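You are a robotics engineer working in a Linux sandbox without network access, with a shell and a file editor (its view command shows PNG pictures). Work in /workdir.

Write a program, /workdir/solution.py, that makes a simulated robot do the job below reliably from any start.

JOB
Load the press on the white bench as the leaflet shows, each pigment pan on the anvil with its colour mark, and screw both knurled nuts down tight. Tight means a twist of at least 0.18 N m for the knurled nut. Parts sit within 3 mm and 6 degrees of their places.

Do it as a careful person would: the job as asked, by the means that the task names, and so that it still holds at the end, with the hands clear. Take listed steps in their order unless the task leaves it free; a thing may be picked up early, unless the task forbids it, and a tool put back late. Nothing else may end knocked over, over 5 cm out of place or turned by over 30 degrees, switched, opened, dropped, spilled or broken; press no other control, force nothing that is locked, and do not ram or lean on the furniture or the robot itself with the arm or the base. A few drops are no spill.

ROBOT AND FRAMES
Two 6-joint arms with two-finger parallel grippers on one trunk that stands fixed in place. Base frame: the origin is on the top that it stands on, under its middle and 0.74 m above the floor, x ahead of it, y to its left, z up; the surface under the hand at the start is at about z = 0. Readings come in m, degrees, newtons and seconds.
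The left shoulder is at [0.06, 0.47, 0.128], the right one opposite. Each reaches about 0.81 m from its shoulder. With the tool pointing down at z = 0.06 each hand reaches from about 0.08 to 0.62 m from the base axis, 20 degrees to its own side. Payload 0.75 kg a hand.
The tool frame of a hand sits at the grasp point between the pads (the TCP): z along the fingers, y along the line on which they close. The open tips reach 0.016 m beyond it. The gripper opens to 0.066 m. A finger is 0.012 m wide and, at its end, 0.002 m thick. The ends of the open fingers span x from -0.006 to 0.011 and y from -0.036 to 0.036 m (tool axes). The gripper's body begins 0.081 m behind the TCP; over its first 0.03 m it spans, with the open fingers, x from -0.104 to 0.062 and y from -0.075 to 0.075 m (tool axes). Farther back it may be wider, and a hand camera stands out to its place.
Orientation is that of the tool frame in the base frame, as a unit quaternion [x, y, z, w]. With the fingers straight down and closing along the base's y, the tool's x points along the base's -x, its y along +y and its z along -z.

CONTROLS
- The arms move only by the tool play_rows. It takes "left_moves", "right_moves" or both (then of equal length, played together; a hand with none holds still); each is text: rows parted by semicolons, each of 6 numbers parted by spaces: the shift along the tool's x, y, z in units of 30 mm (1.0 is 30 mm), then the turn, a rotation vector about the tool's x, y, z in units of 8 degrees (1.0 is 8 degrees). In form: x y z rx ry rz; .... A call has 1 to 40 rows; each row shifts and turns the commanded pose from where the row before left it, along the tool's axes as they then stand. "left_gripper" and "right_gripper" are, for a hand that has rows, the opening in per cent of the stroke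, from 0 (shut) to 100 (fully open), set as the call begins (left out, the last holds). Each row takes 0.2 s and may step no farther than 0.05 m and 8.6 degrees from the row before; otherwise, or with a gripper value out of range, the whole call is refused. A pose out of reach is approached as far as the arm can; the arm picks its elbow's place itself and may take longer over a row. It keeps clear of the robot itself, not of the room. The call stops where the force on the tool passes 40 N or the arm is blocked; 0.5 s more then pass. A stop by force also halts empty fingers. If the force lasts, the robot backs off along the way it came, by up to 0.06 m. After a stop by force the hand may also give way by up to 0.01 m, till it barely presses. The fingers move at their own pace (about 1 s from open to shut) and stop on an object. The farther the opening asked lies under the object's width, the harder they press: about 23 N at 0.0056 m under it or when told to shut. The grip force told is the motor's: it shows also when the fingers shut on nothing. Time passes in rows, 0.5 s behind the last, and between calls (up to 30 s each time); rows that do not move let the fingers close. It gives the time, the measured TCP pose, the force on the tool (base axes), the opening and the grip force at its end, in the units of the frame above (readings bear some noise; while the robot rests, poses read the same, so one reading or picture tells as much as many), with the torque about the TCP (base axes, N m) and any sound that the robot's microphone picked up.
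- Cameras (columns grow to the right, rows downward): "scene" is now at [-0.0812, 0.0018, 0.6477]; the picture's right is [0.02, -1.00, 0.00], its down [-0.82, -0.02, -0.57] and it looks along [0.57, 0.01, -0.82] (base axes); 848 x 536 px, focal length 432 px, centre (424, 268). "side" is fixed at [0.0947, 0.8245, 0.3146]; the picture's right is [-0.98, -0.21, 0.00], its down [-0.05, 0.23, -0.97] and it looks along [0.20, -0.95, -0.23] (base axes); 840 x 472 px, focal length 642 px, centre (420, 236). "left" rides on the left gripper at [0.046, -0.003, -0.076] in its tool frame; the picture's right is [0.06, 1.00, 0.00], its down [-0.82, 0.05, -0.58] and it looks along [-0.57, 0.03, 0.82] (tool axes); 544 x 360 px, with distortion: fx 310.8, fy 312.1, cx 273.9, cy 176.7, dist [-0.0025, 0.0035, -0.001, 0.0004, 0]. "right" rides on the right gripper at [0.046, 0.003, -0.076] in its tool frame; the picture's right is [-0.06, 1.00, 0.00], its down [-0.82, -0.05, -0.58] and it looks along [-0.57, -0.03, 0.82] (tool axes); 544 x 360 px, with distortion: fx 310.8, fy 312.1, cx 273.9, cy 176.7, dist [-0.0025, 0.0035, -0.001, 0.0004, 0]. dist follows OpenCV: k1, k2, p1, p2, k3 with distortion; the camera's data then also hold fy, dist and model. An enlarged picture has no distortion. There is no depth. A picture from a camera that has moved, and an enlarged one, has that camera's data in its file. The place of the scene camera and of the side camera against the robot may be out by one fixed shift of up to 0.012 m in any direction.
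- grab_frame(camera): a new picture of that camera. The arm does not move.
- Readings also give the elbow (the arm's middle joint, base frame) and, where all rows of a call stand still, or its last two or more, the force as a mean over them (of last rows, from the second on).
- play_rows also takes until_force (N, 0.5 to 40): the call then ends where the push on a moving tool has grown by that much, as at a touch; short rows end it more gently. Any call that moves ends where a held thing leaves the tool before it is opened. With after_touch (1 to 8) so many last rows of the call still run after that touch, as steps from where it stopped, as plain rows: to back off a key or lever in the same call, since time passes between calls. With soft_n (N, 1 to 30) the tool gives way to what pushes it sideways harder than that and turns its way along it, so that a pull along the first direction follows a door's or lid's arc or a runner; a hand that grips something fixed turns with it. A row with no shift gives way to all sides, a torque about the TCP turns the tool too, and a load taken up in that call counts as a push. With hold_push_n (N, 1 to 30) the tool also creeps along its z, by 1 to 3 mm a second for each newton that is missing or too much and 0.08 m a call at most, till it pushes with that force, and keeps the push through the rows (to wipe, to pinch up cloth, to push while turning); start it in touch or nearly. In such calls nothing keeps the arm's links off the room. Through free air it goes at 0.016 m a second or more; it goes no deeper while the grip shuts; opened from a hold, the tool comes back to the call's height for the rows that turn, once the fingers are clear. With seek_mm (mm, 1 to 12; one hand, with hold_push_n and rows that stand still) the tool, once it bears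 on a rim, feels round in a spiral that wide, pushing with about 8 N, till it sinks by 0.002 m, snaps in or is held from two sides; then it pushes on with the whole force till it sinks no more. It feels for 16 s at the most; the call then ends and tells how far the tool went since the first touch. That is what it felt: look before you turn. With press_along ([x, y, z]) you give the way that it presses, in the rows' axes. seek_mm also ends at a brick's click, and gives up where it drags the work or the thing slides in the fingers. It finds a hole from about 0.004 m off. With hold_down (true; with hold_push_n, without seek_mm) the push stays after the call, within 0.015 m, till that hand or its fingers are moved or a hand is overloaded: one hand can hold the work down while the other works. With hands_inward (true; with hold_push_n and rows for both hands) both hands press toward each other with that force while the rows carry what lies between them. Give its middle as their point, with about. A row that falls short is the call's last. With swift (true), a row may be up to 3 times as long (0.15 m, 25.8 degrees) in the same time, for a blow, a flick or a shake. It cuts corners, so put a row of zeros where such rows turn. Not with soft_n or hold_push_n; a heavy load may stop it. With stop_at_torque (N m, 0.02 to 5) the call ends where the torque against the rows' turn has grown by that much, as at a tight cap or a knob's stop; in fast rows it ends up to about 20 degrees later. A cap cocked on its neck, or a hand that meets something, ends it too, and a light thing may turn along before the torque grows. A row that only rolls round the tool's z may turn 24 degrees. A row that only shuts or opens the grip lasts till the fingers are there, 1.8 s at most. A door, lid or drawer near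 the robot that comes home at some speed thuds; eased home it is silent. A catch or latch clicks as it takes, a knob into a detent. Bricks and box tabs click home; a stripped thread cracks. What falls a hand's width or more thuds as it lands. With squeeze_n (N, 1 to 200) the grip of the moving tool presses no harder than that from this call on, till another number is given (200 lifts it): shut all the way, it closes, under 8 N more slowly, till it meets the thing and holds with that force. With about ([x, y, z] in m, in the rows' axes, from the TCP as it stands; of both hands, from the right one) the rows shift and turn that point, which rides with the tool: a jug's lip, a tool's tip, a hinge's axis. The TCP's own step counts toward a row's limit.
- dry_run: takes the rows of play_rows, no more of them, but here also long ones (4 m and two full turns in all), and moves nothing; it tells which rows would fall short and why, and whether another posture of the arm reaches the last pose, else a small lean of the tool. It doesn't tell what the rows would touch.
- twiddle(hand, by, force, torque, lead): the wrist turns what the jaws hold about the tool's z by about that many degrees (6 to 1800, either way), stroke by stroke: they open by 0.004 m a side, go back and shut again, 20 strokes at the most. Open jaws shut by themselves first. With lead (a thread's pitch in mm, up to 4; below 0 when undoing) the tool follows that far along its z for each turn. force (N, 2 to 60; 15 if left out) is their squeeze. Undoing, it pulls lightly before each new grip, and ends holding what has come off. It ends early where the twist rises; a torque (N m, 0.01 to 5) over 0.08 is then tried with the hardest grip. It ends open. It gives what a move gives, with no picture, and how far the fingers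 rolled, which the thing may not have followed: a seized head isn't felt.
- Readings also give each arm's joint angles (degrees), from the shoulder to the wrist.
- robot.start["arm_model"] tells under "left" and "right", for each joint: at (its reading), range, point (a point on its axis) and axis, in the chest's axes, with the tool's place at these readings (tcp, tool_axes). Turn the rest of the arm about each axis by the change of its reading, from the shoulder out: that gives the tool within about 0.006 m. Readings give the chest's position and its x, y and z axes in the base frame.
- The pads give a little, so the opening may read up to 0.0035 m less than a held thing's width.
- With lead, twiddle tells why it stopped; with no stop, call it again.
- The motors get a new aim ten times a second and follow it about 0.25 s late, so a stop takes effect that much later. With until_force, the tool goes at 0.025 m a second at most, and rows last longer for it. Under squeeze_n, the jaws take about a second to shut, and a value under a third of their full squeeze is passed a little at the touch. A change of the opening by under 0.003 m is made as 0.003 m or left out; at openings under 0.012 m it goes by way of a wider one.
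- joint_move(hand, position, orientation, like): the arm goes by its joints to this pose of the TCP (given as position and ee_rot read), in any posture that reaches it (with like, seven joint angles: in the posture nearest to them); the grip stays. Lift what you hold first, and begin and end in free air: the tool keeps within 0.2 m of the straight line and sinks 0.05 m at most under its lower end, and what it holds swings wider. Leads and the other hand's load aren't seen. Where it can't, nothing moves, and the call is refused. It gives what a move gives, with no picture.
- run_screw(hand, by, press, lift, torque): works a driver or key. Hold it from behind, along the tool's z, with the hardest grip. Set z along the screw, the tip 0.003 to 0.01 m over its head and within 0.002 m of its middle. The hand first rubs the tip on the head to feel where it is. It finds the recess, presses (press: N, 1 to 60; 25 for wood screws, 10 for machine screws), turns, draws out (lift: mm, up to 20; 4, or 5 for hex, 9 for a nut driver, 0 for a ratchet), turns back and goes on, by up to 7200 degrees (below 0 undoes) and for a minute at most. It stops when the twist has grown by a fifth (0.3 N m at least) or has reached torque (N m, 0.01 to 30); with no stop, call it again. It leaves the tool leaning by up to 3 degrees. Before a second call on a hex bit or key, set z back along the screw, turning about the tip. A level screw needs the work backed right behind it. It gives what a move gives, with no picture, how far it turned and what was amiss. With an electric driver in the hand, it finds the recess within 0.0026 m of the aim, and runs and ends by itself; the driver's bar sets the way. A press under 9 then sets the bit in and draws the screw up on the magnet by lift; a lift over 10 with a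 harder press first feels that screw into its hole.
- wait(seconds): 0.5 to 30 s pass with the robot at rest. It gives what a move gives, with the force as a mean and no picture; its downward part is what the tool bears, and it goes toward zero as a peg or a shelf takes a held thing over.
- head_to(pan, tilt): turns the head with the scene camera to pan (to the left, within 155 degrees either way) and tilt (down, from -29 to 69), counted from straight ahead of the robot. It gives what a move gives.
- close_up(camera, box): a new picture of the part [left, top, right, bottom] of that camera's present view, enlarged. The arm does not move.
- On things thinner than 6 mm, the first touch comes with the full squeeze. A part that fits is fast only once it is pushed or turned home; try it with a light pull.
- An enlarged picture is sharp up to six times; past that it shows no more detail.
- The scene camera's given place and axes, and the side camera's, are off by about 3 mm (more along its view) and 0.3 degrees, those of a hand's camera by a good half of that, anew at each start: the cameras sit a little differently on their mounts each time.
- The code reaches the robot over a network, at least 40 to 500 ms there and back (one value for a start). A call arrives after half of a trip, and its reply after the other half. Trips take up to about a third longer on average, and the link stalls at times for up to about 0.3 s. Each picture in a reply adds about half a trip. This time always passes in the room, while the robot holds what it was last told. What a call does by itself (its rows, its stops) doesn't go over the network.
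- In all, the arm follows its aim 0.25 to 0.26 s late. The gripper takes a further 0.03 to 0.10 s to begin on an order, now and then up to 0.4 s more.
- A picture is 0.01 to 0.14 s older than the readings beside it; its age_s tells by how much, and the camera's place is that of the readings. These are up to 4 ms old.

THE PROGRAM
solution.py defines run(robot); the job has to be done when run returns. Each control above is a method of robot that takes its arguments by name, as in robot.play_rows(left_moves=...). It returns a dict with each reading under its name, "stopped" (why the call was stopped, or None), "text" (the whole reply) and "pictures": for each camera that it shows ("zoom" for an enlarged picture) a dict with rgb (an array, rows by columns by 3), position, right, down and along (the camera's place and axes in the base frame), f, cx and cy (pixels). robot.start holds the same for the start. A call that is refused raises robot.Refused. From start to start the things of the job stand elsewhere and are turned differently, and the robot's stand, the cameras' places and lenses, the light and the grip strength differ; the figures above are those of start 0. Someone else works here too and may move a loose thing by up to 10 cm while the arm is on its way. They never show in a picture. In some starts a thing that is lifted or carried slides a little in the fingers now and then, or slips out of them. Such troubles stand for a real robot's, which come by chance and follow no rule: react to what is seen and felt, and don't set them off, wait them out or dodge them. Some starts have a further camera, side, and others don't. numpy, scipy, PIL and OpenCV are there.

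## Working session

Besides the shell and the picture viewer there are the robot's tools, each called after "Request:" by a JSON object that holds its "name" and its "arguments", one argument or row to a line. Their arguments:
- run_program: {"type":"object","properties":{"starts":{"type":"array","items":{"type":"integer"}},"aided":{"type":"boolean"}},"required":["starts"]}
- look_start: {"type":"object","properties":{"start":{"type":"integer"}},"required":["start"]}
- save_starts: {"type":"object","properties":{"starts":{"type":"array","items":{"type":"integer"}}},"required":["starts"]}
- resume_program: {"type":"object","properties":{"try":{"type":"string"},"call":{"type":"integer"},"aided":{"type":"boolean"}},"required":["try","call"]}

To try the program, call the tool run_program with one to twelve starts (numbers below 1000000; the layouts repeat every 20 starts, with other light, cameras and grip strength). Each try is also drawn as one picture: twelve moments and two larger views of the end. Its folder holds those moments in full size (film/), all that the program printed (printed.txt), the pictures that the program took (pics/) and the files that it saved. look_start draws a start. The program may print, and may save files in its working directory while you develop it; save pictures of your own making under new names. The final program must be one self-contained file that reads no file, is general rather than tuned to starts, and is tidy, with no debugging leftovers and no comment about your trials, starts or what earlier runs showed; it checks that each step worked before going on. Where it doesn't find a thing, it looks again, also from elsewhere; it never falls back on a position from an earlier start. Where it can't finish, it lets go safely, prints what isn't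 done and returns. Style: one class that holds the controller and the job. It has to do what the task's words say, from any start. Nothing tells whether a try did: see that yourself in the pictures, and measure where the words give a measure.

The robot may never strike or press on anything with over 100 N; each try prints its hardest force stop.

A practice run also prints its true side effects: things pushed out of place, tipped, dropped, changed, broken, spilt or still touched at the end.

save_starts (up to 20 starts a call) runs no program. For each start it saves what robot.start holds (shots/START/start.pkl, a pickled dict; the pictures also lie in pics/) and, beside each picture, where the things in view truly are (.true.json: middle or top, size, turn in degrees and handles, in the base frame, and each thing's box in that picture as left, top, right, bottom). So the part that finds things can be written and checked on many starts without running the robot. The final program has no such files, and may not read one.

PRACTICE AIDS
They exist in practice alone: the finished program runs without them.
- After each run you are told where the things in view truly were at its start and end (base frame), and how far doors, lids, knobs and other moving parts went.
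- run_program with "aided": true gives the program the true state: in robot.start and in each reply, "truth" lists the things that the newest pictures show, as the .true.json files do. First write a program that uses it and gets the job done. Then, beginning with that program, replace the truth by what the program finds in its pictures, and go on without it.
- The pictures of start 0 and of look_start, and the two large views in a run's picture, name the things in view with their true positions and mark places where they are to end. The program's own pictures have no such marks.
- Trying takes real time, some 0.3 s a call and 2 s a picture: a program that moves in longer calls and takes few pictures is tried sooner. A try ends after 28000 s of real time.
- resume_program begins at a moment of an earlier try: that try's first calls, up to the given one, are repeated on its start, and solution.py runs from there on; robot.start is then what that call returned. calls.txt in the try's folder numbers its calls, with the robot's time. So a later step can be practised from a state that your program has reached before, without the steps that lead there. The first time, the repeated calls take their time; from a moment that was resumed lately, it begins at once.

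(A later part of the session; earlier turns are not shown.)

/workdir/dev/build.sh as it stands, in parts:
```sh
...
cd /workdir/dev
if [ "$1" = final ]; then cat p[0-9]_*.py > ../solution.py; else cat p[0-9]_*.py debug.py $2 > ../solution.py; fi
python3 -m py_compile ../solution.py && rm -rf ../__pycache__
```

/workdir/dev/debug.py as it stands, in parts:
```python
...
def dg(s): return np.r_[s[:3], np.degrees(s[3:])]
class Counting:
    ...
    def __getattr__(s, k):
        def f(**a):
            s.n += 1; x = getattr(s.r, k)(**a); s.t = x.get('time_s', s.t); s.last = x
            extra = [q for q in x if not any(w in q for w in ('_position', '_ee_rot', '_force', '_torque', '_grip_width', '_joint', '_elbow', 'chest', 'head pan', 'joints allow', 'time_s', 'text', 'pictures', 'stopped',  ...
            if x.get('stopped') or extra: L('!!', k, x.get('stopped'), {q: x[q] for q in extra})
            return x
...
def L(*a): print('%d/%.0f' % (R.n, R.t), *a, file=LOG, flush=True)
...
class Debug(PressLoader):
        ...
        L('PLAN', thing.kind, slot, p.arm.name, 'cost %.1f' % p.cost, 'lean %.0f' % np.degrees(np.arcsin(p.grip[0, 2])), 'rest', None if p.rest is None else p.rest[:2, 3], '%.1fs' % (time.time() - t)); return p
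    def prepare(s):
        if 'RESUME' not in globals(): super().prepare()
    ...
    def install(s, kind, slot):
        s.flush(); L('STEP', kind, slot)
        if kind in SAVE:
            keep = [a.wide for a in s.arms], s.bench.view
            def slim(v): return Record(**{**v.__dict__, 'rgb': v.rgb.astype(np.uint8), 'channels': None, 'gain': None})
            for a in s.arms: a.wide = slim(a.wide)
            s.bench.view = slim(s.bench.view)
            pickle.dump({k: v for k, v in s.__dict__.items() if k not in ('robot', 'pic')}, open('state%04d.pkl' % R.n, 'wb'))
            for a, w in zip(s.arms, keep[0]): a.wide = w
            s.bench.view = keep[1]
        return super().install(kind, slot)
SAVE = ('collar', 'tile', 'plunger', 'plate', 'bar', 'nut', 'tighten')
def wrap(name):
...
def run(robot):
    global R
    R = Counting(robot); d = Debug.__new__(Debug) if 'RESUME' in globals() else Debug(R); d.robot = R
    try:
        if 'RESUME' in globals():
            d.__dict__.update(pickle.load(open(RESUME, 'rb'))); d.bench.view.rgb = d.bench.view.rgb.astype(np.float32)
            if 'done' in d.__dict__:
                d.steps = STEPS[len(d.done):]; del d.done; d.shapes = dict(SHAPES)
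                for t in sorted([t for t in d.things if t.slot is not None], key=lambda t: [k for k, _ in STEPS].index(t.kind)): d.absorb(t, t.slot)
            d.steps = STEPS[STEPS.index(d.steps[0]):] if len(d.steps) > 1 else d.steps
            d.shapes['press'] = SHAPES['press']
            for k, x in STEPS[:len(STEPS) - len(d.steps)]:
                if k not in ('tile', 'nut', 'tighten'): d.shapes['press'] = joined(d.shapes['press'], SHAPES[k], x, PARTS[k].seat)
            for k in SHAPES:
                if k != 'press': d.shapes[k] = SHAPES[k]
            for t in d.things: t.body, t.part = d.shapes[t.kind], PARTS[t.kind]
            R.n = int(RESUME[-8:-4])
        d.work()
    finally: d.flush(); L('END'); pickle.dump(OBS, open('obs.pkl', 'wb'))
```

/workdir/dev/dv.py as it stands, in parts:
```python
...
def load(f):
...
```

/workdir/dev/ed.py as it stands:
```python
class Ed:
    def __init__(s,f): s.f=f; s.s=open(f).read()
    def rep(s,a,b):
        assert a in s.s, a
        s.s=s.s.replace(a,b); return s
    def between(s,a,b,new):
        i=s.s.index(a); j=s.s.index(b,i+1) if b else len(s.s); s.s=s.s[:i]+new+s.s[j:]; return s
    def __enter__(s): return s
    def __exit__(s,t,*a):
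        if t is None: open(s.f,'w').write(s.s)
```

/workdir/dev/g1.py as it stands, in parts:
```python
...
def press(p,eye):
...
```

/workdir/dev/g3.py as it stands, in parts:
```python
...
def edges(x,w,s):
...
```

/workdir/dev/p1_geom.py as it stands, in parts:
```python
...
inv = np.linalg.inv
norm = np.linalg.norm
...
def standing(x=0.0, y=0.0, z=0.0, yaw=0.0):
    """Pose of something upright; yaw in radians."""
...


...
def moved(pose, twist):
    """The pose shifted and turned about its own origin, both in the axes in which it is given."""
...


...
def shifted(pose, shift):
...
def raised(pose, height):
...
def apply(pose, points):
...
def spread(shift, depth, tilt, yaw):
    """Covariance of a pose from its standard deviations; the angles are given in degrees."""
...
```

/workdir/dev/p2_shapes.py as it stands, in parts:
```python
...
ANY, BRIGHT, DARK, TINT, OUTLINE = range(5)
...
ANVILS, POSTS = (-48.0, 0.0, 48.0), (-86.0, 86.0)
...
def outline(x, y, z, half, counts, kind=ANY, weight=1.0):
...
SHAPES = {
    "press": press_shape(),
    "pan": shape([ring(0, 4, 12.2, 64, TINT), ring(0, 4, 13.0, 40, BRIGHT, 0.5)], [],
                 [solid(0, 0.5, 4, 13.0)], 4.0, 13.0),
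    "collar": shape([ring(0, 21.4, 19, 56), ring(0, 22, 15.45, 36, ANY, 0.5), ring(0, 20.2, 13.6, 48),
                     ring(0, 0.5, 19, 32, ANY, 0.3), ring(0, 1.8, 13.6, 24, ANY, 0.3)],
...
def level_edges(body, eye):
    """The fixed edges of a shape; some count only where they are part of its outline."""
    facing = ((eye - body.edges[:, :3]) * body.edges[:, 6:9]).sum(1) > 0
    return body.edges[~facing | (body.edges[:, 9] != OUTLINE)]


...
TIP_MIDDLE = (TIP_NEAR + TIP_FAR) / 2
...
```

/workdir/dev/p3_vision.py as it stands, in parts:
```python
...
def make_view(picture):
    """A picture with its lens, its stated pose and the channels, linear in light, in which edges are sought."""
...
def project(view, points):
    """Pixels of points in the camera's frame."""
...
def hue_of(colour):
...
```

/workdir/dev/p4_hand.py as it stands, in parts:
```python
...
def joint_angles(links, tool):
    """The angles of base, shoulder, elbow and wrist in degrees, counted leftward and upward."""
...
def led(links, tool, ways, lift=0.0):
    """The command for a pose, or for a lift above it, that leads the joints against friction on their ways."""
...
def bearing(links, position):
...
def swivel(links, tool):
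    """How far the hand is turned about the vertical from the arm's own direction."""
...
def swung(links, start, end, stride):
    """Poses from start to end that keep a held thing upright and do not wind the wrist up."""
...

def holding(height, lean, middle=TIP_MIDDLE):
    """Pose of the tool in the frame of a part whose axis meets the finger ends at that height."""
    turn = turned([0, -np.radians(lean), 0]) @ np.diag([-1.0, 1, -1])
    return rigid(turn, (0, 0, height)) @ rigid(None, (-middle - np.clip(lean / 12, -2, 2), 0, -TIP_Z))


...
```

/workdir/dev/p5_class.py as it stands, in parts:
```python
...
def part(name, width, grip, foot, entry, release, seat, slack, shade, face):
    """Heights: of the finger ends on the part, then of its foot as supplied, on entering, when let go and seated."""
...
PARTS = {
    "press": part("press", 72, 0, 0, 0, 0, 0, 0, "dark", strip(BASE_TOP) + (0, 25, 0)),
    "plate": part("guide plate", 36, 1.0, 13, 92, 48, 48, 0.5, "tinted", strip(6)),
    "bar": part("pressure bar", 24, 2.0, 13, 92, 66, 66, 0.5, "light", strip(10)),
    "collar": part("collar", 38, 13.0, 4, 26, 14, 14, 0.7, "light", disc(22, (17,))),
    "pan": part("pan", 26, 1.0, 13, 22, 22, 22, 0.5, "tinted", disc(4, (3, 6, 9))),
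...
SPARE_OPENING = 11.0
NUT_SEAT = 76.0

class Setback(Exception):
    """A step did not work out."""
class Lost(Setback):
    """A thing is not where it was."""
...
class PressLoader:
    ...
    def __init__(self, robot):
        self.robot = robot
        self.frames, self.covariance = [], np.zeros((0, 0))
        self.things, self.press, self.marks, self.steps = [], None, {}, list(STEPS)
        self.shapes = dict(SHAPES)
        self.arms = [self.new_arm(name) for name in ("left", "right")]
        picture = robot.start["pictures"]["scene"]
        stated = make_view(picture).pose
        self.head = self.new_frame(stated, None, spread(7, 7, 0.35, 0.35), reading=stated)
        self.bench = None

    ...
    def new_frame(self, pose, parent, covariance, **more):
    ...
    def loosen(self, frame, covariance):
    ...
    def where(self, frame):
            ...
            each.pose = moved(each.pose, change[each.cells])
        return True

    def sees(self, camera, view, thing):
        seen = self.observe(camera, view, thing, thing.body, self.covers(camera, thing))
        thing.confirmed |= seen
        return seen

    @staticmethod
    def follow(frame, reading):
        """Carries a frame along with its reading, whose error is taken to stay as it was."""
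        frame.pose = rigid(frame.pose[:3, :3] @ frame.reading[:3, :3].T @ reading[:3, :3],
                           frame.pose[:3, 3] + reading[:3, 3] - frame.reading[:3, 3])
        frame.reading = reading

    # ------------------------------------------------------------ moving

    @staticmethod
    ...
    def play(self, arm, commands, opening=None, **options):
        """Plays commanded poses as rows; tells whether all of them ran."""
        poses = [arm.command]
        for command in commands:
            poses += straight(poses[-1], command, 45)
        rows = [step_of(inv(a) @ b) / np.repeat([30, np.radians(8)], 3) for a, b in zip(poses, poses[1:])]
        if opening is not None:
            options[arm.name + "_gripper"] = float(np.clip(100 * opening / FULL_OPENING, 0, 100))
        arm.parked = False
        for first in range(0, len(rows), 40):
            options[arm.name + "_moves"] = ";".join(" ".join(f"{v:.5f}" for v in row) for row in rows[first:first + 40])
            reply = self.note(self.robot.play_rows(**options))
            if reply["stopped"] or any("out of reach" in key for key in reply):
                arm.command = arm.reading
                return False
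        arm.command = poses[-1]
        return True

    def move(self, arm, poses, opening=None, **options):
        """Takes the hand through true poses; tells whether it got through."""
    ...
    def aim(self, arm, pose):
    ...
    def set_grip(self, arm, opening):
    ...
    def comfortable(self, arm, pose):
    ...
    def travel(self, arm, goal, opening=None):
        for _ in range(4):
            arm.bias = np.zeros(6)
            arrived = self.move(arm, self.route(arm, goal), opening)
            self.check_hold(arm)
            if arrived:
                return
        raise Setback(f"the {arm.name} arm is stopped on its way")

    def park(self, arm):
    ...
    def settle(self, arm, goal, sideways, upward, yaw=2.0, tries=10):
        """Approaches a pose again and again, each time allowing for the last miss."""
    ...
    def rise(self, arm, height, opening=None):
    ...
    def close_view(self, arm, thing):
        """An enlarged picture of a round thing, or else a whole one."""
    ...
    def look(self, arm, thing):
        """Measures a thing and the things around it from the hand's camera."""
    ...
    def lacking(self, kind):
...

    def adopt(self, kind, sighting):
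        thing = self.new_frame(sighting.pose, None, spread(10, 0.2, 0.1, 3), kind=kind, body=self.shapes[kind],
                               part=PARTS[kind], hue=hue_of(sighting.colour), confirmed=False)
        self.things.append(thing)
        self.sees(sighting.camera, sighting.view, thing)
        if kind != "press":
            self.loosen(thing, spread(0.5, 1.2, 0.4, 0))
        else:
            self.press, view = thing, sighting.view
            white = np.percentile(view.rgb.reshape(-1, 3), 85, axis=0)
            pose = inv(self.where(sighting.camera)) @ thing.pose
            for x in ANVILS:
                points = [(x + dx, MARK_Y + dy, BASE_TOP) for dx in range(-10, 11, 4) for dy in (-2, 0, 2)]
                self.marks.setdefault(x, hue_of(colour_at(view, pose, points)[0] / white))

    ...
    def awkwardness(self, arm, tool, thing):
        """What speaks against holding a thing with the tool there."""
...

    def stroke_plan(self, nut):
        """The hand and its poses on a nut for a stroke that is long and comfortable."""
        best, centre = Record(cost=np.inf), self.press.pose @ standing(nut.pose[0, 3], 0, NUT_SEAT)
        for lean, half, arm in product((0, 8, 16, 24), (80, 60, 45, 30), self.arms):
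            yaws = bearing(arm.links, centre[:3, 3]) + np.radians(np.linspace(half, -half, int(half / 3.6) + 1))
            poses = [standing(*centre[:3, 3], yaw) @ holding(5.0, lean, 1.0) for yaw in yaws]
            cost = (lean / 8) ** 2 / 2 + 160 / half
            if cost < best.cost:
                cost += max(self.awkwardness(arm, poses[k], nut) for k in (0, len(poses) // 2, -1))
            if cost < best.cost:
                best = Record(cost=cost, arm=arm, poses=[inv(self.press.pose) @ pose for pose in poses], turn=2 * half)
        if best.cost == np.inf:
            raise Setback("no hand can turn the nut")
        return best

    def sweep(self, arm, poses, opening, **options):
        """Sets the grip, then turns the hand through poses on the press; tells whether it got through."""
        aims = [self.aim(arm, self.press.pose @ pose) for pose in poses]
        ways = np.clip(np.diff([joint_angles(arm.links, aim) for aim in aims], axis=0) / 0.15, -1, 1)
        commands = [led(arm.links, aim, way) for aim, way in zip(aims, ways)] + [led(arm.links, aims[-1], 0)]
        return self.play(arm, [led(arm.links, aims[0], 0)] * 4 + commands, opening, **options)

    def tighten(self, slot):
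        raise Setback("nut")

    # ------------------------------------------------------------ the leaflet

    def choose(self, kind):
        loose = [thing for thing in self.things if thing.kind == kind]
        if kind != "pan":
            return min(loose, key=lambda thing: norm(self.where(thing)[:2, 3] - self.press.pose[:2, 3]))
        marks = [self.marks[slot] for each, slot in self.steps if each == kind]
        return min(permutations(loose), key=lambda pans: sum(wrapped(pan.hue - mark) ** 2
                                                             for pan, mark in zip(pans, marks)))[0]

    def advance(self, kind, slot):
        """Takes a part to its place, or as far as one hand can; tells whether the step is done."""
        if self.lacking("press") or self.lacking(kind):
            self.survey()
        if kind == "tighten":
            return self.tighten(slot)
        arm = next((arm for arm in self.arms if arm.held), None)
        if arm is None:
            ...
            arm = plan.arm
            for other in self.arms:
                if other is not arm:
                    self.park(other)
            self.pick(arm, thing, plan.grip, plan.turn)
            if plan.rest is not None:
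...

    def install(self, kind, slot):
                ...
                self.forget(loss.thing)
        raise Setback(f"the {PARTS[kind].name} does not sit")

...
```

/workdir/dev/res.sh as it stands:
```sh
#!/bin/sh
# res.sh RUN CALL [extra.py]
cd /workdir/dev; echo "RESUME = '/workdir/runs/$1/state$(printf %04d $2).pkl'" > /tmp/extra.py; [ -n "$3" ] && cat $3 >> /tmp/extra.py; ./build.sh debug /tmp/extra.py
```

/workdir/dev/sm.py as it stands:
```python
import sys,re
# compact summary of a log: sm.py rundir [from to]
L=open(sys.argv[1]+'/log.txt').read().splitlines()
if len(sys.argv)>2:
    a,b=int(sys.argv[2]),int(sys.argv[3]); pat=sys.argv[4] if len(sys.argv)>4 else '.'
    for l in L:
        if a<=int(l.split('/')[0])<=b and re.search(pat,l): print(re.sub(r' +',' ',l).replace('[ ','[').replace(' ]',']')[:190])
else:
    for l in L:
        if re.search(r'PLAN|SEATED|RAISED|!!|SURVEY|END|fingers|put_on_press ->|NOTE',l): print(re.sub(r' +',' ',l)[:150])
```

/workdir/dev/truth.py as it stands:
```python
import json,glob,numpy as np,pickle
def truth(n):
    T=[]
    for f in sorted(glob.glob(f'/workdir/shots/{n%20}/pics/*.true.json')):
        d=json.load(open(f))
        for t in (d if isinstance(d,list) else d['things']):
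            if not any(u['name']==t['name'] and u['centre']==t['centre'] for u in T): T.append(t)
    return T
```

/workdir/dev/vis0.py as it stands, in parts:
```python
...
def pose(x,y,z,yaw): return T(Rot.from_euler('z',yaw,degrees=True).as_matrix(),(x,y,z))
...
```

View /tmp/m.png

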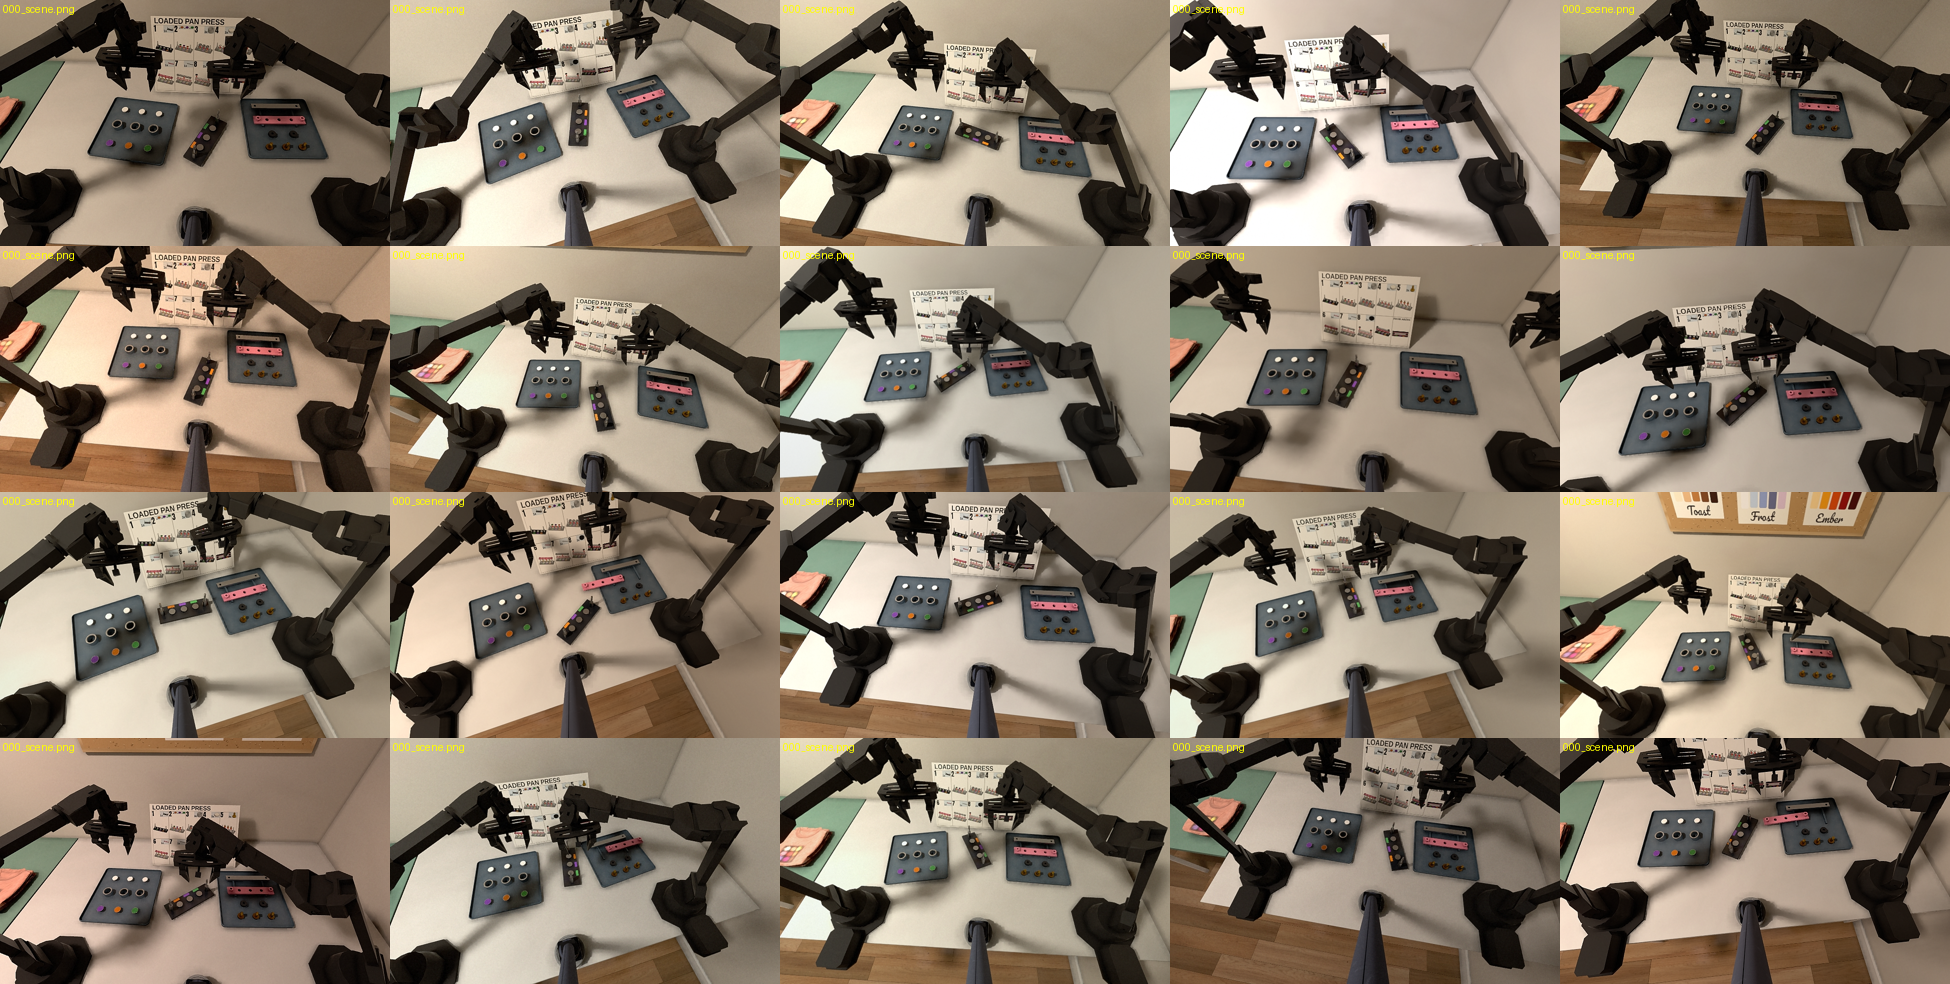

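```bash
cd /workdir; python3 - <<'EOF'
from PIL import Image
import glob
ims=[]
for f,box in (('shots/8/pics/000_scene.png',(300,40,580,250)),('shots/13/pics/000_scene.png',(250,20,530,230)),('shots/17/pics/000_scene.png',(310,30,590,240))):
    ims.append(Image.open(f).convert('RGB').crop(box).resize((560,420),Image.BICUBIC))
m=Image.new('RGB',(1680,420))
for k,i in enumerate(ims): m.paste(i,(560*k,0))
m.save('/tmp/m.png')
EOF
```

```text
(no output)
```

View /tmp/m.png

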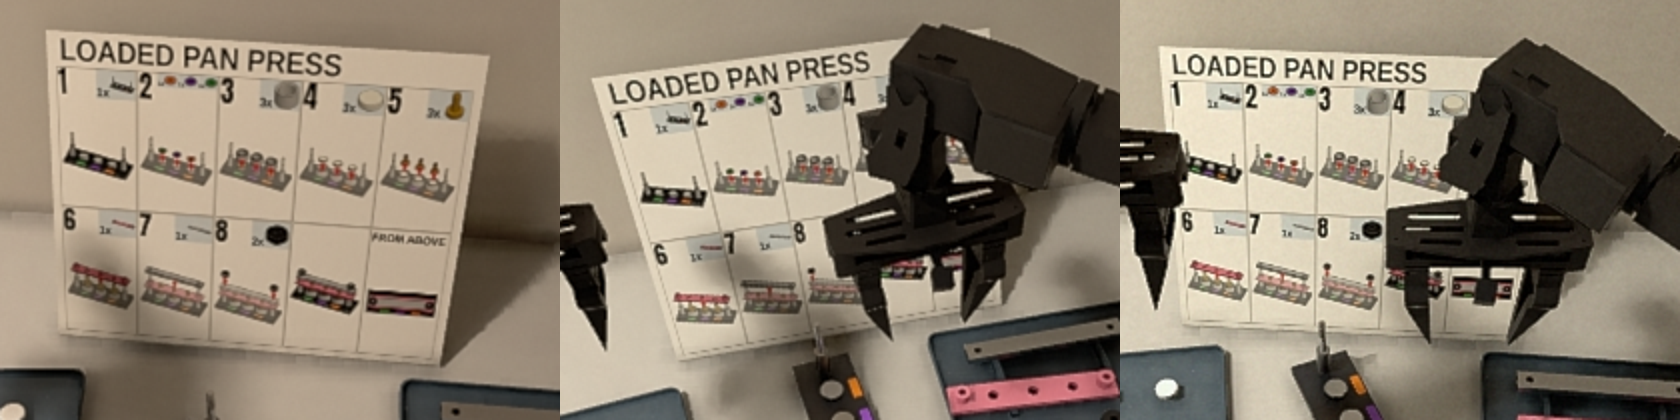

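```bash
cd /workdir/dev; cat > /tmp/t1.py <<'EOF'
from dv import *
from truth import truth
from scipy.optimize import brentq, least_squares
for n,o,C in ((8,(300,40),dict(TL=(47,30),TR=(490,55),BR=(440,365),BL=(58,336))),(13,(250,20),dict(TL=(33,77),TR=(430,28),BR=(442,305),BL=(120,360))),(17,(310,30),dict(TL=(40,46),BR=(395,341),BL=(63,325)))):
    v=make_view(load(f'/workdir/shots/{n}/pics/000_scene')); e=v.pose[:3,3]
    ray={k:v.pose[:3,:3]@np.r_[(np.array(o)+np.array(c)/2-v.centre)/v.focal,1] for k,c in C.items()}
    bl,br=[e-ray[k]*e[2]/ray[k][2] for k in ('BL','BR')]; u=(br-bl)/norm(br-bl)
    t=(bl-e)@u/(ray['TL']@u); tl=e+t*ray['TL']
    print(n,bl.round(),br.round(),'w',norm(br-bl).round(),'tl',tl.round(), (tl-bl).round())
    if 'TR' in C:
        r=least_squares(lambda p:np.r_[[project(v,apply(inv(v.pose),b+p[0]*np.cross([0,0,1],u)+[0,0,p[1]]))-(np.array(o)+np.array(C[k])/2) for b,k in ((bl,'TL'),(br,'TR'))]].ravel(),[50,200]); print('  back,up',r.x,r.fun)
    print('  ',[(t['name'][:9],(np.array(t['centre'])*1000).round()[:2].tolist(),t.get('turn')) for t in truth(n) if 'press' in t['name']][::2][:3])
EOF
python3 /tmp/t1.py 2>&1 | tail -12 || true; cd /workdir/dev; PYTHONPATH=. python3 /tmp/t1.py
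```

```text
Traceback (most recent call last):
  File "/tmp/t1.py", line 1, in <module>
    from dv import *
ModuleNotFoundError: No module named 'dv'Traceback (most recent call last):
  File "/tmp/t1.py", line 1, in <module>
    from dv import *
  File "/workdir/dev/dv.py", line 3, in <module>
    exec(''.join(open(f).read() for f in sorted(glob.glob(D+'/p[0-9]_*.py'))))
    ~~~~^^^^^^^^^^^^^^^^^^^^^^^^^^^^^^^^^^^^^^^^^^^^^^^^^^^^^^^^^^^^^^^^^^^^^^
  File "<string>", line 7, in <module>
ModuleNotFoundError: No module named 'cv2'
```

```bash
cd /workdir/dev; cp /tmp/t1.py t1.py; python3 t1.py
```

```text
8 [525. 274.   0.] [ 520. -147.    0.] w 421.0 tl [686. 272. 256.] [161.  -2. 256.]
  back,up [156.74 257.67] [-0.67  0.34 -1.1  -0.48]
   [('three pan', [308.0, 119.0], None), ('pressing ', [400.0, 372.0], None), ('pressure ', [444.0, -233.0], None)]
13 [510. 136.   0.] [ 511. -279.    0.] w 416.0 tl [651. 137. 263.] [141.   0. 263.]
  back,up [150.01 259.08] [ 0.9  -0.18  0.58 -0.11]
   [('three pan', [377.0, -41.0], None), ('pressing ', [401.0, 274.0], None), ('pressure ', [444.0, -306.0], None)]
17 [520. 247.   0.] [ 518. -169.    0.] w 417.0 tl [670. 246. 260.] [150.  -1. 260.]
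   [('three pan', [382.0, 29.0], None), ('pressing ', [407.0, 319.0], None), ('pressure ', [445.0, -262.0], None)]
```

```bash
cd /workdir/dev
cat > /tmp/e.py <<'EOF'
import sys; sys.path.insert(0,'/workdir/dev')
from ed import Ed
with Ed('p5_class.py') as e:
    e.rep('''            arm.bias = np.zeros(6)
            arrived''','''            arm.command, arm.bias = moved(arm.command, -0.3 * arm.bias), np.zeros(6)
            arrived''')
    e.rep('NUT_SEAT = 76.0','NUT_SEAT, PITCH, TIGHT = 76.0, 1.25, 0.25')
    e.rep('self.shapes = dict(SHAPES)','self.shapes, self.wound = dict(SHAPES), dict.fromkeys(POSTS, 0.0)')
    e.between('    def stroke_plan','    # ------------------------------------------------------------ the leaflet','''    def stroke_plan(self, nut):
        """The hand, its grip and the headings for a stroke on a nut that is long and comfortable."""
        best, centre = Record(cost=np.inf), self.where(nut)[:3, 3]
        for lean, half, arm in product((0, 8, 16, 24), (140, 110, 80, 60, 45, 30), self.arms):
            yaws = bearing(arm.links, centre) + np.radians(np.linspace(half, -half, int(half / 3.6) + 2))
            cost, grip = (lean / 12) ** 2 + 130 / half, holding(6.0, lean, 1.0)
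            if cost < best.cost:
                cost += max(self.awkwardness(arm, standing(*centre, yaw) @ grip, nut)
                            for yaw in np.linspace(yaws[0], yaws[-1], 7))
            if cost < best.cost:
                best = Record(cost=cost, arm=arm, grip=grip, yaws=yaws)
        if best.cost == np.inf:
            raise Setback("no hand can turn the nut")
        return best

    def on_nut(self, nut, plan, yaw):
        return standing(*self.where(nut)[:2, 3], self.press.pose[2, 3] + NUT_SEAT, yaw) @ plan.grip

    def sweep(self, arm, poses, opening, **options):
        """Sets the grip, then takes the hand through poses, leading each joint on its own way."""
        aims = [self.aim(arm, pose) for pose in poses]
        ways = np.clip(np.diff([joint_angles(arm.links, aim) for aim in aims], axis=0) / 0.12 - (0, 1, 0, 0), -1, 1)
        commands = [led(arm.links, aim, way) for aim, way in zip(aims, np.vstack([ways[0], ways]))]
        return self.play(arm, [arm.command] * 4 + commands + commands[-1:], opening, **options)

    def stroke(self, nut, plan, yaws, drag):
        """Turns the nut once and swings back; tells how far it went and whether the nut resisted."""
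        arm, opening = plan.arm, nut.part.width + SPARE_OPENING
        self.settle(arm, self.on_nut(nut, plan, yaws[0]), 1.3, 1.5, tries=5)
        poses = [shifted(self.on_nut(nut, plan, yaw), (0, 0, -1.5) - drag * (yaws[0] - yaw) / (plan.yaws[0] - plan.yaws[-1]))
                 for yaw in yaws]
        resisted = not self.sweep(arm, poses, 0, stop_at_torque=TIGHT)
        if abs(arm.opening - nut.part.width) > 5:
            raise Setback("the fingers miss the nut")
        went = swivel(arm.links, poses[0]) - swivel(arm.links, arm.pose)
        self.set_grip(arm, opening)
        way_back = np.linspace(yaws[0] - went, yaws[0], int(abs(went) / 0.125) + 2)
        self.move(arm, [raised(arm.pose, 10)] + [raised(self.on_nut(nut, plan, yaw), 10) for yaw in way_back])
        return went, resisted

    def find_nut(self, arm, nut):
        """Measures the nut, with which the hand may have drawn the press a little aside."""
        view = self.close_view(arm, nut)
        for shift in (1.2, 4):
            self.loosen(self.press, spread(shift, 0.02, 0.01, 0.5 * shift))
            if self.sees(arm.camera, view, nut):
                return
        raise Lost(self.press)

    def tighten(self, slot):
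        """Screws a nut down till it resists a slow stroke, too; tells whether it is then seen on the bar."""
        def height():
            return max(NUT_SEAT, PARTS["nut"].seat - PITCH * self.wound[slot] / (2 * np.pi))

        nut = self.new_thing("nut", standing(slot, 0, height()), self.press, spread(0.3, 0.7, 0.5, 1))
        plan = self.stroke_plan(nut)
        arm, drag, firm = plan.arm, np.zeros(3), height() == NUT_SEAT
        self.park_others(arm)
        self.travel(arm, raised(self.on_nut(nut, plan, plan.yaws[len(plan.yaws) // 2]), 45), nut.part.width + SPARE_OPENING)
        self.look(arm, self.press)
        self.move(arm, swung(arm.links, arm.pose, raised(self.on_nut(nut, plan, plan.yaws[0]), 10), 15))
        self.find_nut(arm, nut)
        home = self.where(nut)[:3, 3]
        for _ in range(int(np.radians(3600) / (plan.yaws[0] - plan.yaws[-1])) + 3):
            before = self.where(nut)[:3, 3]
            went, resisted = self.stroke(nut, plan, plan.yaws[0] - np.radians(np.arange(0, 60, 2)) if firm else plan.yaws, drag)
            self.wound[slot] += went
            nut.pose[2, 3] = height()
            self.find_nut(arm, nut)
            if firm and resisted:
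                return self.is_down(arm, nut)
            firm, place = resisted, self.where(nut)[:3, 3]
            drag = np.clip(drag + 0.6 * (place - before) + 0.15 * (place - home), -6, 6) * (1, 1, 0)
        raise Setback("the nut turns without getting tight")

    def is_down(self, arm, nut):
        self.rise(arm, 25)
        self.look(arm, self.press)
        self.loosen(nut, spread(0.1, 4, 0.1, 1))
        return self.sees(arm.camera, self.close_view(arm, nut), nut) and nut.pose[2, 3] < NUT_SEAT + 4

''')
    e.between('''        thing = self.new_frame(sighting.pose''','''        self.things.append(thing)''','''        thing = self.new_thing(kind, sighting.pose, None, spread(10, 0.2, 0.1, 3))
        thing.hue = hue_of(sighting.colour)
''')
    e.rep('''    def adopt(self''','''    def new_thing(self, kind, pose, parent, covariance):
        return self.new_frame(pose, parent, covariance, kind=kind, body=self.shapes[kind], part=PARTS[kind], confirmed=False)

    def adopt(self''')
    e.rep('''            for other in self.arms:
                if other is not arm:
                    self.park(other)
''','''            self.park_others(arm)
''')
    e.rep('''    @staticmethod
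    def miss(''','''    def park_others(self, arm):
        for other in self.arms:
            if other is not arm:
                self.park(other)

    @staticmethod
    def miss(''')
    e.rep('''        if self.lacking("press") or self.lacking(kind):''','''        if self.lacking("press") or kind in PARTS and self.lacking(kind):''')
    e.rep('''raise Setback(f"the {PARTS[kind].name} does not sit")''','''raise Setback("the tries are used up")''')
with Ed('p2_shapes.py') as e:
    e.rep('''    """The fixed edges of a shape; some count only where they are part of its outline."""
    facing = ((eye - body.edges[:, :3]) * body.edges[:, 6:9]).sum(1) > 0
    return body.edges[~facing | (body.edges[:, 9] != OUTLINE)]''','''    """The fixed edges of a shape; some count only where they are part of its outline."""
    facing = ((eye - body.edges[:, :3]) * body.edges[:, 6:9]).sum(1) > 0
    return body.edges[~facing | (body.edges[:, 9] != OUTLINE)]''')
with Ed('debug.py') as e:
    e.rep("            for k in SHAPES:\n","            d.__dict__.setdefault('wound', dict.fromkeys(POSTS, 0.0))\n            for k in SHAPES:\n")
    e.rep('''    def prepare(s):''','''    def stroke_plan(s, nut):
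        p = super().stroke_plan(nut); L('PLAN strokes', p.arm.name, 'cost %.1f' % p.cost, 'lean %.0f' % np.degrees(np.arcsin(p.grip[0, 2])), 'turn %.0f' % np.degrees(p.yaws[0] - p.yaws[-1])); return p
    def sweep(s, arm, poses, *a, **k):
        ok = super().sweep(arm, poses, *a, **k); r = R.last
        L('  sweep', dg(s.miss(arm, poses[-1])), 'F', np.array(r[arm.name + '_force']), 'T', r[arm.name + '_ft_torque'][2], 'w%.1f' % arm.opening); return ok
    def stroke(s, nut, plan, yaws, drag):
        p = s.where(nut)[:3, 3]; r = super().stroke(nut, plan, yaws, drag); L('  stroke from', p, 'drag', drag[:2], 'went %.0f' % np.degrees(r[0]), r[1]); return r
    def is_down(s, arm, nut):
        r = super().is_down(arm, nut); L('SEATED down', r, nut.pose[:3, 3], 'turns %.2f' % (s.wound[POSTS[int(nut.pose[0, 3] > 0)]] / 6.283)); return r
    def prepare(s):''')
    e.rep("if x.get('stopped') or extra: L(", "if x.get('stopped') and 'torque grew' not in x['stopped'] or extra: L(")
EOF
python3 /tmp/e.py
cat > /tmp/x2.py <<'EOF'
_old = Debug.stroke
def _s(s, nut, plan, yaws, drag):
    r = _old(s, nut, plan, yaws, drag)
    if r[1] and len(yaws) == 30 and len(s.steps) == 1:
        arm = plan.arm; s.settle(arm, s.on_nut(nut, plan, yaws[0]), 1.3, 1.5, tries=5); s.set_grip(arm, 0)
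        for k in range(1, 14):
            s.move(arm, [s.on_nut(nut, plan, yaws[0] - np.radians(3 * k))])
            L('NOTE', 3 * k, 'miss %.1f' % np.degrees(s.miss(arm, s.on_nut(nut, plan, yaws[0] - np.radians(3 * k)))[5]), 'T', R.last[arm.name + '_ft_torque'][2], 'w%.1f' % arm.opening, R.last[arm.name + '_gripper_force'])
        s.set_grip(arm, 40); s.rise(arm, 30); raise Setback('stop')
    return r
Debug.stroke = _s
EOF
ls ../runs/018_start5/*.pkl; ./res.sh 018_start5 517 /tmp/x2.py
```

```text
../runs/018_start5/obs.pkl
../runs/018_start5/state0455.pkl
../runs/018_start5/state0517.pkl
```

Request:
{"name": "resume_program", "arguments": {
  "try": "runs/018_start5",
  "call": 517
}}

```text
start 5: the program ran to its end; ended at 1312 s after 84 calls; force stops 0; side effects: none; picture: runs/021_start5/film.png
truly, at the start (base frame, m): three pan press middle [0.22, 0.0, 0.046], turned -17.0 degrees; pan of loose green pigment middle [0.266, 0.186, 0.015], turned -88.0 degrees; die collar middle [0.342, 0.332, 0.015], turned -88.0 degrees; pressing tile middle [0.422, 0.335, 0.014], turned -88.0 degrees; brass plunger middle [0.262, -0.19, 0.021], turned -90.0 degrees; pan of loose purple pigment middle [0.262, 0.33, 0.015], turned -88.0 degrees; die collar middle [0.344, 0.26, 0.015], turned -88.0 degrees; pressing tile middle [0.424, 0.263, 0.014], turned -88.0 degrees; brass plunger middle [0.262, -0.25, 0.021], turned -90.0 degrees; pan of loose orange pigment middle [0.264, 0.258, 0.015], turned -88.0 degrees; die collar middle [0.346, 0.188, 0.015], turned -88.0 degrees; pressing tile middle [0.426, 0.191, 0.014], turned -88.0 degrees; brass plunger middle [0.262, -0.31, 0.021], turned -90.0 degrees; guide plate middle [0.379,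 -0.25, 0.022], turned -90.0 degrees; pressure bar middle [0.447, -0.25, 0.018], turned -90.0 degrees; knurled nut middle [0.315, -0.21, 0.012], turned -90.0 degrees
truly, at the end (base frame, m): three pan press middle [0.22, 0.005, 0.046], turned -20.0 degrees; die collar middle [0.266, -0.012, 0.025], turned -78.0 degrees; brass plunger middle [0.176, 0.022, 0.049], turned 10.0 degrees; die collar middle [0.22, 0.004, 0.025], turned -48.0 degrees; brass plunger middle [0.221, 0.004, 0.049], turned -141.0 degrees; die collar middle [0.176, 0.022, 0.025], turned -64.0 degrees; brass plunger middle [0.266, -0.012, 0.049], turned -141.0 degrees; guide plate middle [0.221, 0.004, 0.057], turned 160.0 degrees; pressure bar middle [0.22, 0.005, 0.071], turned 160.0 degrees; knurled nut middle [0.14, 0.035, 0.083], turned -177.0 degrees; knurled nut middle [0.315, -0.29, 0.012], turned -90.0 degrees; left press part tray middle [0.349, 0.26, 0.007], turned -88.0 degrees; right press part tray middle [0.357, -0.25, 0.007], turned -90.0 degrees
Not finished: the fingers miss the nut
```

```bash
cd /workdir; python3 dev/sm.py $(ls -d runs/* | tail -1) 0 900 'NOTE|!!|sweep|stroke|SEATED|RAISED|PLAN|see press' | cut -c1-150
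```

```text
517/0 PLAN strokes right cost 2.4 lean 0 turn 160
520/1014 see press NO 0.48/147/78 [4.3 -0.6 1.5 0.6 -0.4 -0.3] sd [0.6 0.5 0.7 0.2 0.2 0.2]
520/1014 see press ok 0.48/145/14 [4.4 -0.6 3.6 1.1 -0.5 -0.4] sd [6. 6. 2.1 0.2 0.2 3.]
525/1032 sweep [2.7 -0.9 -1.1 -0.1 0.1 -0.6] F [-1. -4. 2.] T 0.06 w25.7
527/1040 stroke from [134.5 29.5 85.7] drag [0. 0.] went 160 False
530/1051 sweep [2.5 -0.9 -0.9 -0.2 0.1 -0.6] F [-1.5 -4.3 1.2] T 0.07 w27.9
532/1059 stroke from [134.2 29.5 85.9] drag [-0.2 -0.] went 159 False
535/1070 sweep [2.1 -0.8 0.6 -0.1 0.3 -0.8] F [1.3 9.3 8.1] T 0.07 w25.7
537/1078 stroke from [134.3 29.6 85.3] drag [-0.2 0.1] went 159 False
540/1090 sweep [2. -0.9 1.4 -0. 0.2 -0.6] F [1.2 8.7 6.5] T 0.05 w27.9
542/1099 stroke from [134.1 29.4 84.7] drag [-0.3 -0.1] went 159 False
545/1108 sweep [2.6 -1. -0.3 -0.2 -0. -0.7] F [-1.1 -5.7 1.6] T 0.09 w26.0
547/1117 stroke from [134.2 29.9 84.2] drag [-0.4 0.2] went 159 False
551/1132 sweep [2.2 -0.7 0.5 0. 0.1 -0.7] F [-0.4 0.7 4.3] T 0.06 w27.9
553/1140 stroke from [134.2 29.6 83.6] drag [-0.4 0.1] went 159 False
556/1150 sweep [2.2 -0.9 1. -0.1 0.1 -0.7] F [0.9 9.7 5.7] T 0.09 w25.7
558/1158 stroke from [134.3 29.9 83.] drag [-0.4 0.4] went 159 False
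562/1172 sweep [1.6 -0.7 -1.2 -0. 0.1 -0.7] F [1.3 10.8 8.5] T 0.14 w27.9
564/1181 stroke from [133.9 30. 82.5] drag [-0.7 0.5] went 159 False
567/1192 sweep [1.8 -1. -1.2 -0.3 -0.1 -0.6] F [-0.3 0. 1.9] T 0.04 w25.7
569/1200 stroke from [134. 29.8 81.9] drag [-0.7 0.4] went 159 False
573/1214 sweep [1.3 -0.5 0.8 0.3 -0. -0.4] F [1.4 9.8 5.6] T 0.07 w27.9
575/1222 stroke from [133.7 30.2 81.3] drag [-1. 0.8] went 159 False
578/1232 sweep [2.7 -0.7 1.3 0.1 -0.3 -0.3] F [1.2 13.4 7.5] T 0.02 w26.0
580/1240 stroke from [133.5 30. 80.8] drag [-1.2 0.7] went 160 False
584/1252 sweep [1.6 -0.7 -0.8 -0.1 0.2 -0.7] F [1.8 10.8 8.4] T 0.08 w27.6
586/1261 stroke from [133.7 29.7 80.2] drag [-1.2 0.5] went 159 False
589/1271 sweep [3.4 -0.9 -0.5 -0.1 -0.2 -0.7] F [0.5 11.9 9.1] T 0.02 w26.0
591/1279 stroke from [133.9 29.4 79.7] drag [-1.2 0.3] went 159 False
595/1291 sweep [0.7 -0.6 0.6 0.2 -0. -3.3] F [2.6 9.9 6.1] T 0.49 w25.7
596/1293 !! play_rows None {'right hand out of reach, approached as far as the arm can': "row 1 (row 1: the arm can't take that pose from this posture
597/1299 stroke from [134. 29.5 79.1] drag [-1.2 0.4] went 156 False
601/1312 !! play_rows stopped in row 28 (right hand): the held thing left the tool; the commanded pose is now the measured one {}
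601/1312 sweep [20.8 -5.7 0.4 -0.5 -0.9 -3.7] F [0.6 3.5 1.2] T 0.02 w0.0
601/1312 tighten RAISED the fingers miss the nut
```

```bash
cd /workdir; grep -E "^(59[2-9]|60[01])/" runs/021_start5/log.txt | sed 's/  */ /g' | cut -c1-420; grep -E "^(59[3-9]) " runs/021_start5/calls.txt; grep -h "out of reach" runs/*/log.txt | sed 's/  */ /g' | cut -c1-400 | head -5
```

```text
592/1279 see nut ok 0.57/84/0z [ 0. 0.2 -0.1 0.1 -0.3 -0. ] sd [1.2 1.5 0.2 0.3 0.3 2.2]
592/1279 settle 1.3 1.5
593/1282 ap z100.7 miss [-1.1 1.3 -0. -0.1 -0.1 -0.2] bias [-5.2 2.7 1.6 0.9 0.4 -0.2] F [0.2 1.4 4.2] w40.0 post [59. 79. 84.]
594/1284 ap z100.7 miss [ 0. -0.5 -0.9 0.2 -0.1 0. ] bias [-6.2 3.9 1.6 0.8 0.4 -0.4] F [0. 1.6 4.4] w40.0 post [58. 80. 83.]
595/1291 sweep [ 0.7 -0.6 0.6 0.2 -0. -3.3] F [2.6 9.9 6.1] T 0.49 w25.7
595/1291 set_grip 39.5
596/1293 !! play_rows None {'right hand out of reach, approached as far as the arm can': "row 1 (row 1: the arm can't take that pose from this posture; short by 0.0 m and 3.0 degrees)"}
597/1299 mv 24 z110.7 miss [ 5.6 -4.2 -5.5 -1.4 -0.1 0.2] bias [-6.2 3.9 1.6 0.8 0.4 -0.4] F [ 0.5 2.3 -4.8] w39.7 post [57. 80. 82.]
597/1299 stroke from [134. 29.5 79.1] drag [-1.2 0.4] went 156 False
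598/1299 see nut ok 0.63/81/1z [-0.6 -0.2 -0.1 -0.5 -0.2 0. ] sd [1.2 1.5 0.3 0.3 0.3 2.3]
598/1299 settle 1.3 1.5
599/1302 ap z100.7 miss [ 5.7 -2.5 0.3 -0.8 -0.3 0.2] bias [-6.2 3.9 1.6 0.8 0.4 -0.4] F [0.6 0.4 4.3] w39.7 post [59. 78. 82.]
600/1305 ap z100.7 miss [-0.6 -0.8 -1.4 -0. -0.1 0.1] bias [-1.2 1.8 1.8 0.1 0.1 -0.2] F [-0.7 1.6 4.8] w39.7 post [58. 80. 83.]
601/1312 !! play_rows stopped in row 28 (right hand): the held thing left the tool; the commanded pose is now the measured one {}
601/1312 sweep [20.8 -5.7 0.4 -0.5 -0.9 -3.7] F [0.6 3.5 1.2] T 0.02 w0.0
601/1312 tighten RAISED the fingers miss the nut
601/1312 END
593 1281.8 s play_rows
594 1284.3 s play_rows
595 1291.3 s play_rows
596 1293.2 s play_rows
597 1299.1 s play_rows
598 1299.2 s close_up
599 1302.3 s play_rows
596/1293 !! play_rows None {'right hand out of reach, approached as far as the arm can': "row 1 (row 1: the arm can't take that pose from this posture; short by 0.0 m and 3.0 degrees)"}
```

```bash
cd /workdir/dev; cat > /tmp/e.py <<'EOF'
import sys; sys.path.insert(0,'/workdir/dev')
from ed import Ed
with Ed('p5_class.py') as e:
    e.rep('''                arm.command = arm.reading
                return False''','''                arm.command, arm.bias = arm.reading, np.zeros(6)
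                return False''')
    e.rep('holding(6.0, lean, 1.0)','holding(5.5, lean)')
with Ed('p4_hand.py') as e:
    e.rep('def holding(height, lean, middle=TIP_MIDDLE):','def holding(height, lean):'); e.rep('-middle -','-TIP_MIDDLE -')
with Ed('debug.py') as e:
    e.rep('''        if kind in SAVE:
            keep''','''        if kind in SAVE: s.save()
        return super().install(kind, slot)
    def save(s):
            keep''')
    e.rep('''            s.bench.view = keep[1]
        return super().install(kind, slot)
''','''            s.bench.view = keep[1]
''')
EOF
python3 /tmp/e.py
cat > /tmp/x2.py <<'EOF'
_old = Debug.stroke
def _s(s, nut, plan, yaws, drag):
    if s.wound[-86.0] > np.radians(2000):
        s.save(); arm = plan.arm
        for rnd, start in enumerate((0, 0, 20, 10)):
            y0 = yaws[0] - np.radians(start); n = 0
            s.settle(arm, s.on_nut(nut, plan, y0), 1.3, 1.5, tries=5); s.set_grip(arm, 0)
            a = 0
            while a < 150 and n < 7:
                a += 7.4 if n == 0 and rnd == 0 else 2.5
                p = s.on_nut(nut, plan, y0 - np.radians(a)); ok = s.sweep(arm, [s.on_nut(nut, plan, y0 - np.radians(a - 2)), p], None)
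                T = R.last[arm.name + '_ft_torque'][2]
                if T > 0.15 or n or rnd: L('NOTE', rnd, '%.0f' % a, dg(s.miss(arm, p))[[0, 1, 2, 5]], 'T', T, 'w%.1f' % arm.opening, R.last[arm.name + '_gripper_force'])
                n += T > 0.15
                if not ok or arm.opening < 20: break
            s.set_grip(arm, 40); s.move(arm, [raised(arm.pose, 10)] + swung(arm.links, raised(arm.pose, 10), raised(s.on_nut(nut, plan, yaws[0]), 10), 15)); s.find_nut(arm, nut); L('NOTE nut', s.where(nut)[:3, 3])
        raise Setback('stop')
    return _old(s, nut, plan, yaws, drag)
Debug.stroke = _s
EOF
./res.sh 018_start5 517 /tmp/x2.py
```

```text
(no output)
```

Request:
{"name": "resume_program", "arguments": {
  "try": "runs/018_start5",
  "call": 517
}}

```text
start 5: the program ran to its end; ended at 1422 s after 148 calls; force stops 0; side effects: none; picture: runs/022_start5/film.png
truly, at the start (base frame, m): three pan press middle [0.22, 0.0, 0.046], turned -17.0 degrees; pan of loose green pigment middle [0.266, 0.186, 0.015], turned -88.0 degrees; die collar middle [0.342, 0.332, 0.015], turned -88.0 degrees; pressing tile middle [0.422, 0.335, 0.014], turned -88.0 degrees; brass plunger middle [0.262, -0.19, 0.021], turned -90.0 degrees; pan of loose purple pigment middle [0.262, 0.33, 0.015], turned -88.0 degrees; die collar middle [0.344, 0.26, 0.015], turned -88.0 degrees; pressing tile middle [0.424, 0.263, 0.014], turned -88.0 degrees; brass plunger middle [0.262, -0.25, 0.021], turned -90.0 degrees; pan of loose orange pigment middle [0.264, 0.258, 0.015], turned -88.0 degrees; die collar middle [0.346, 0.188, 0.015], turned -88.0 degrees; pressing tile middle [0.426, 0.191, 0.014], turned -88.0 degrees; brass plunger middle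 [0.262, -0.31, 0.021], turned -90.0 degrees; guide plate middle [0.379, -0.25, 0.022], turned -90.0 degrees; pressure bar middle [0.447, -0.25, 0.018], turned -90.0 degrees; knurled nut middle [0.315, -0.21, 0.012], turned -90.0 degrees
truly, at the end (base frame, m): three pan press middle [0.22, 0.0, 0.046], turned -18.0 degrees; die collar middle [0.266, -0.014, 0.025], turned -75.0 degrees; brass plunger middle [0.175, 0.015, 0.049], turned 12.0 degrees; die collar middle [0.22, 0.0, 0.025], turned -46.0 degrees; brass plunger middle [0.221, 0.0, 0.049], turned -138.0 degrees; die collar middle [0.175, 0.015, 0.025], turned -61.0 degrees; brass plunger middle [0.267, -0.014, 0.049], turned -139.0 degrees; guide plate middle [0.221, 0.0, 0.057], turned 162.0 degrees; pressure bar middle [0.22, 0.001, 0.071], turned 162.0 degrees; knurled nut middle [0.138, 0.027, 0.083], turned -165.0 degrees; knurled nut middle [0.315, -0.29, 0.012], turned -90.0 degrees; left press part tray middle [0.349, 0.26, 0.007], turned -88.0 degrees; right press part tray middle [0.357, -0.25, 0.007], turned -90.0 degrees
Not finished: stop
```

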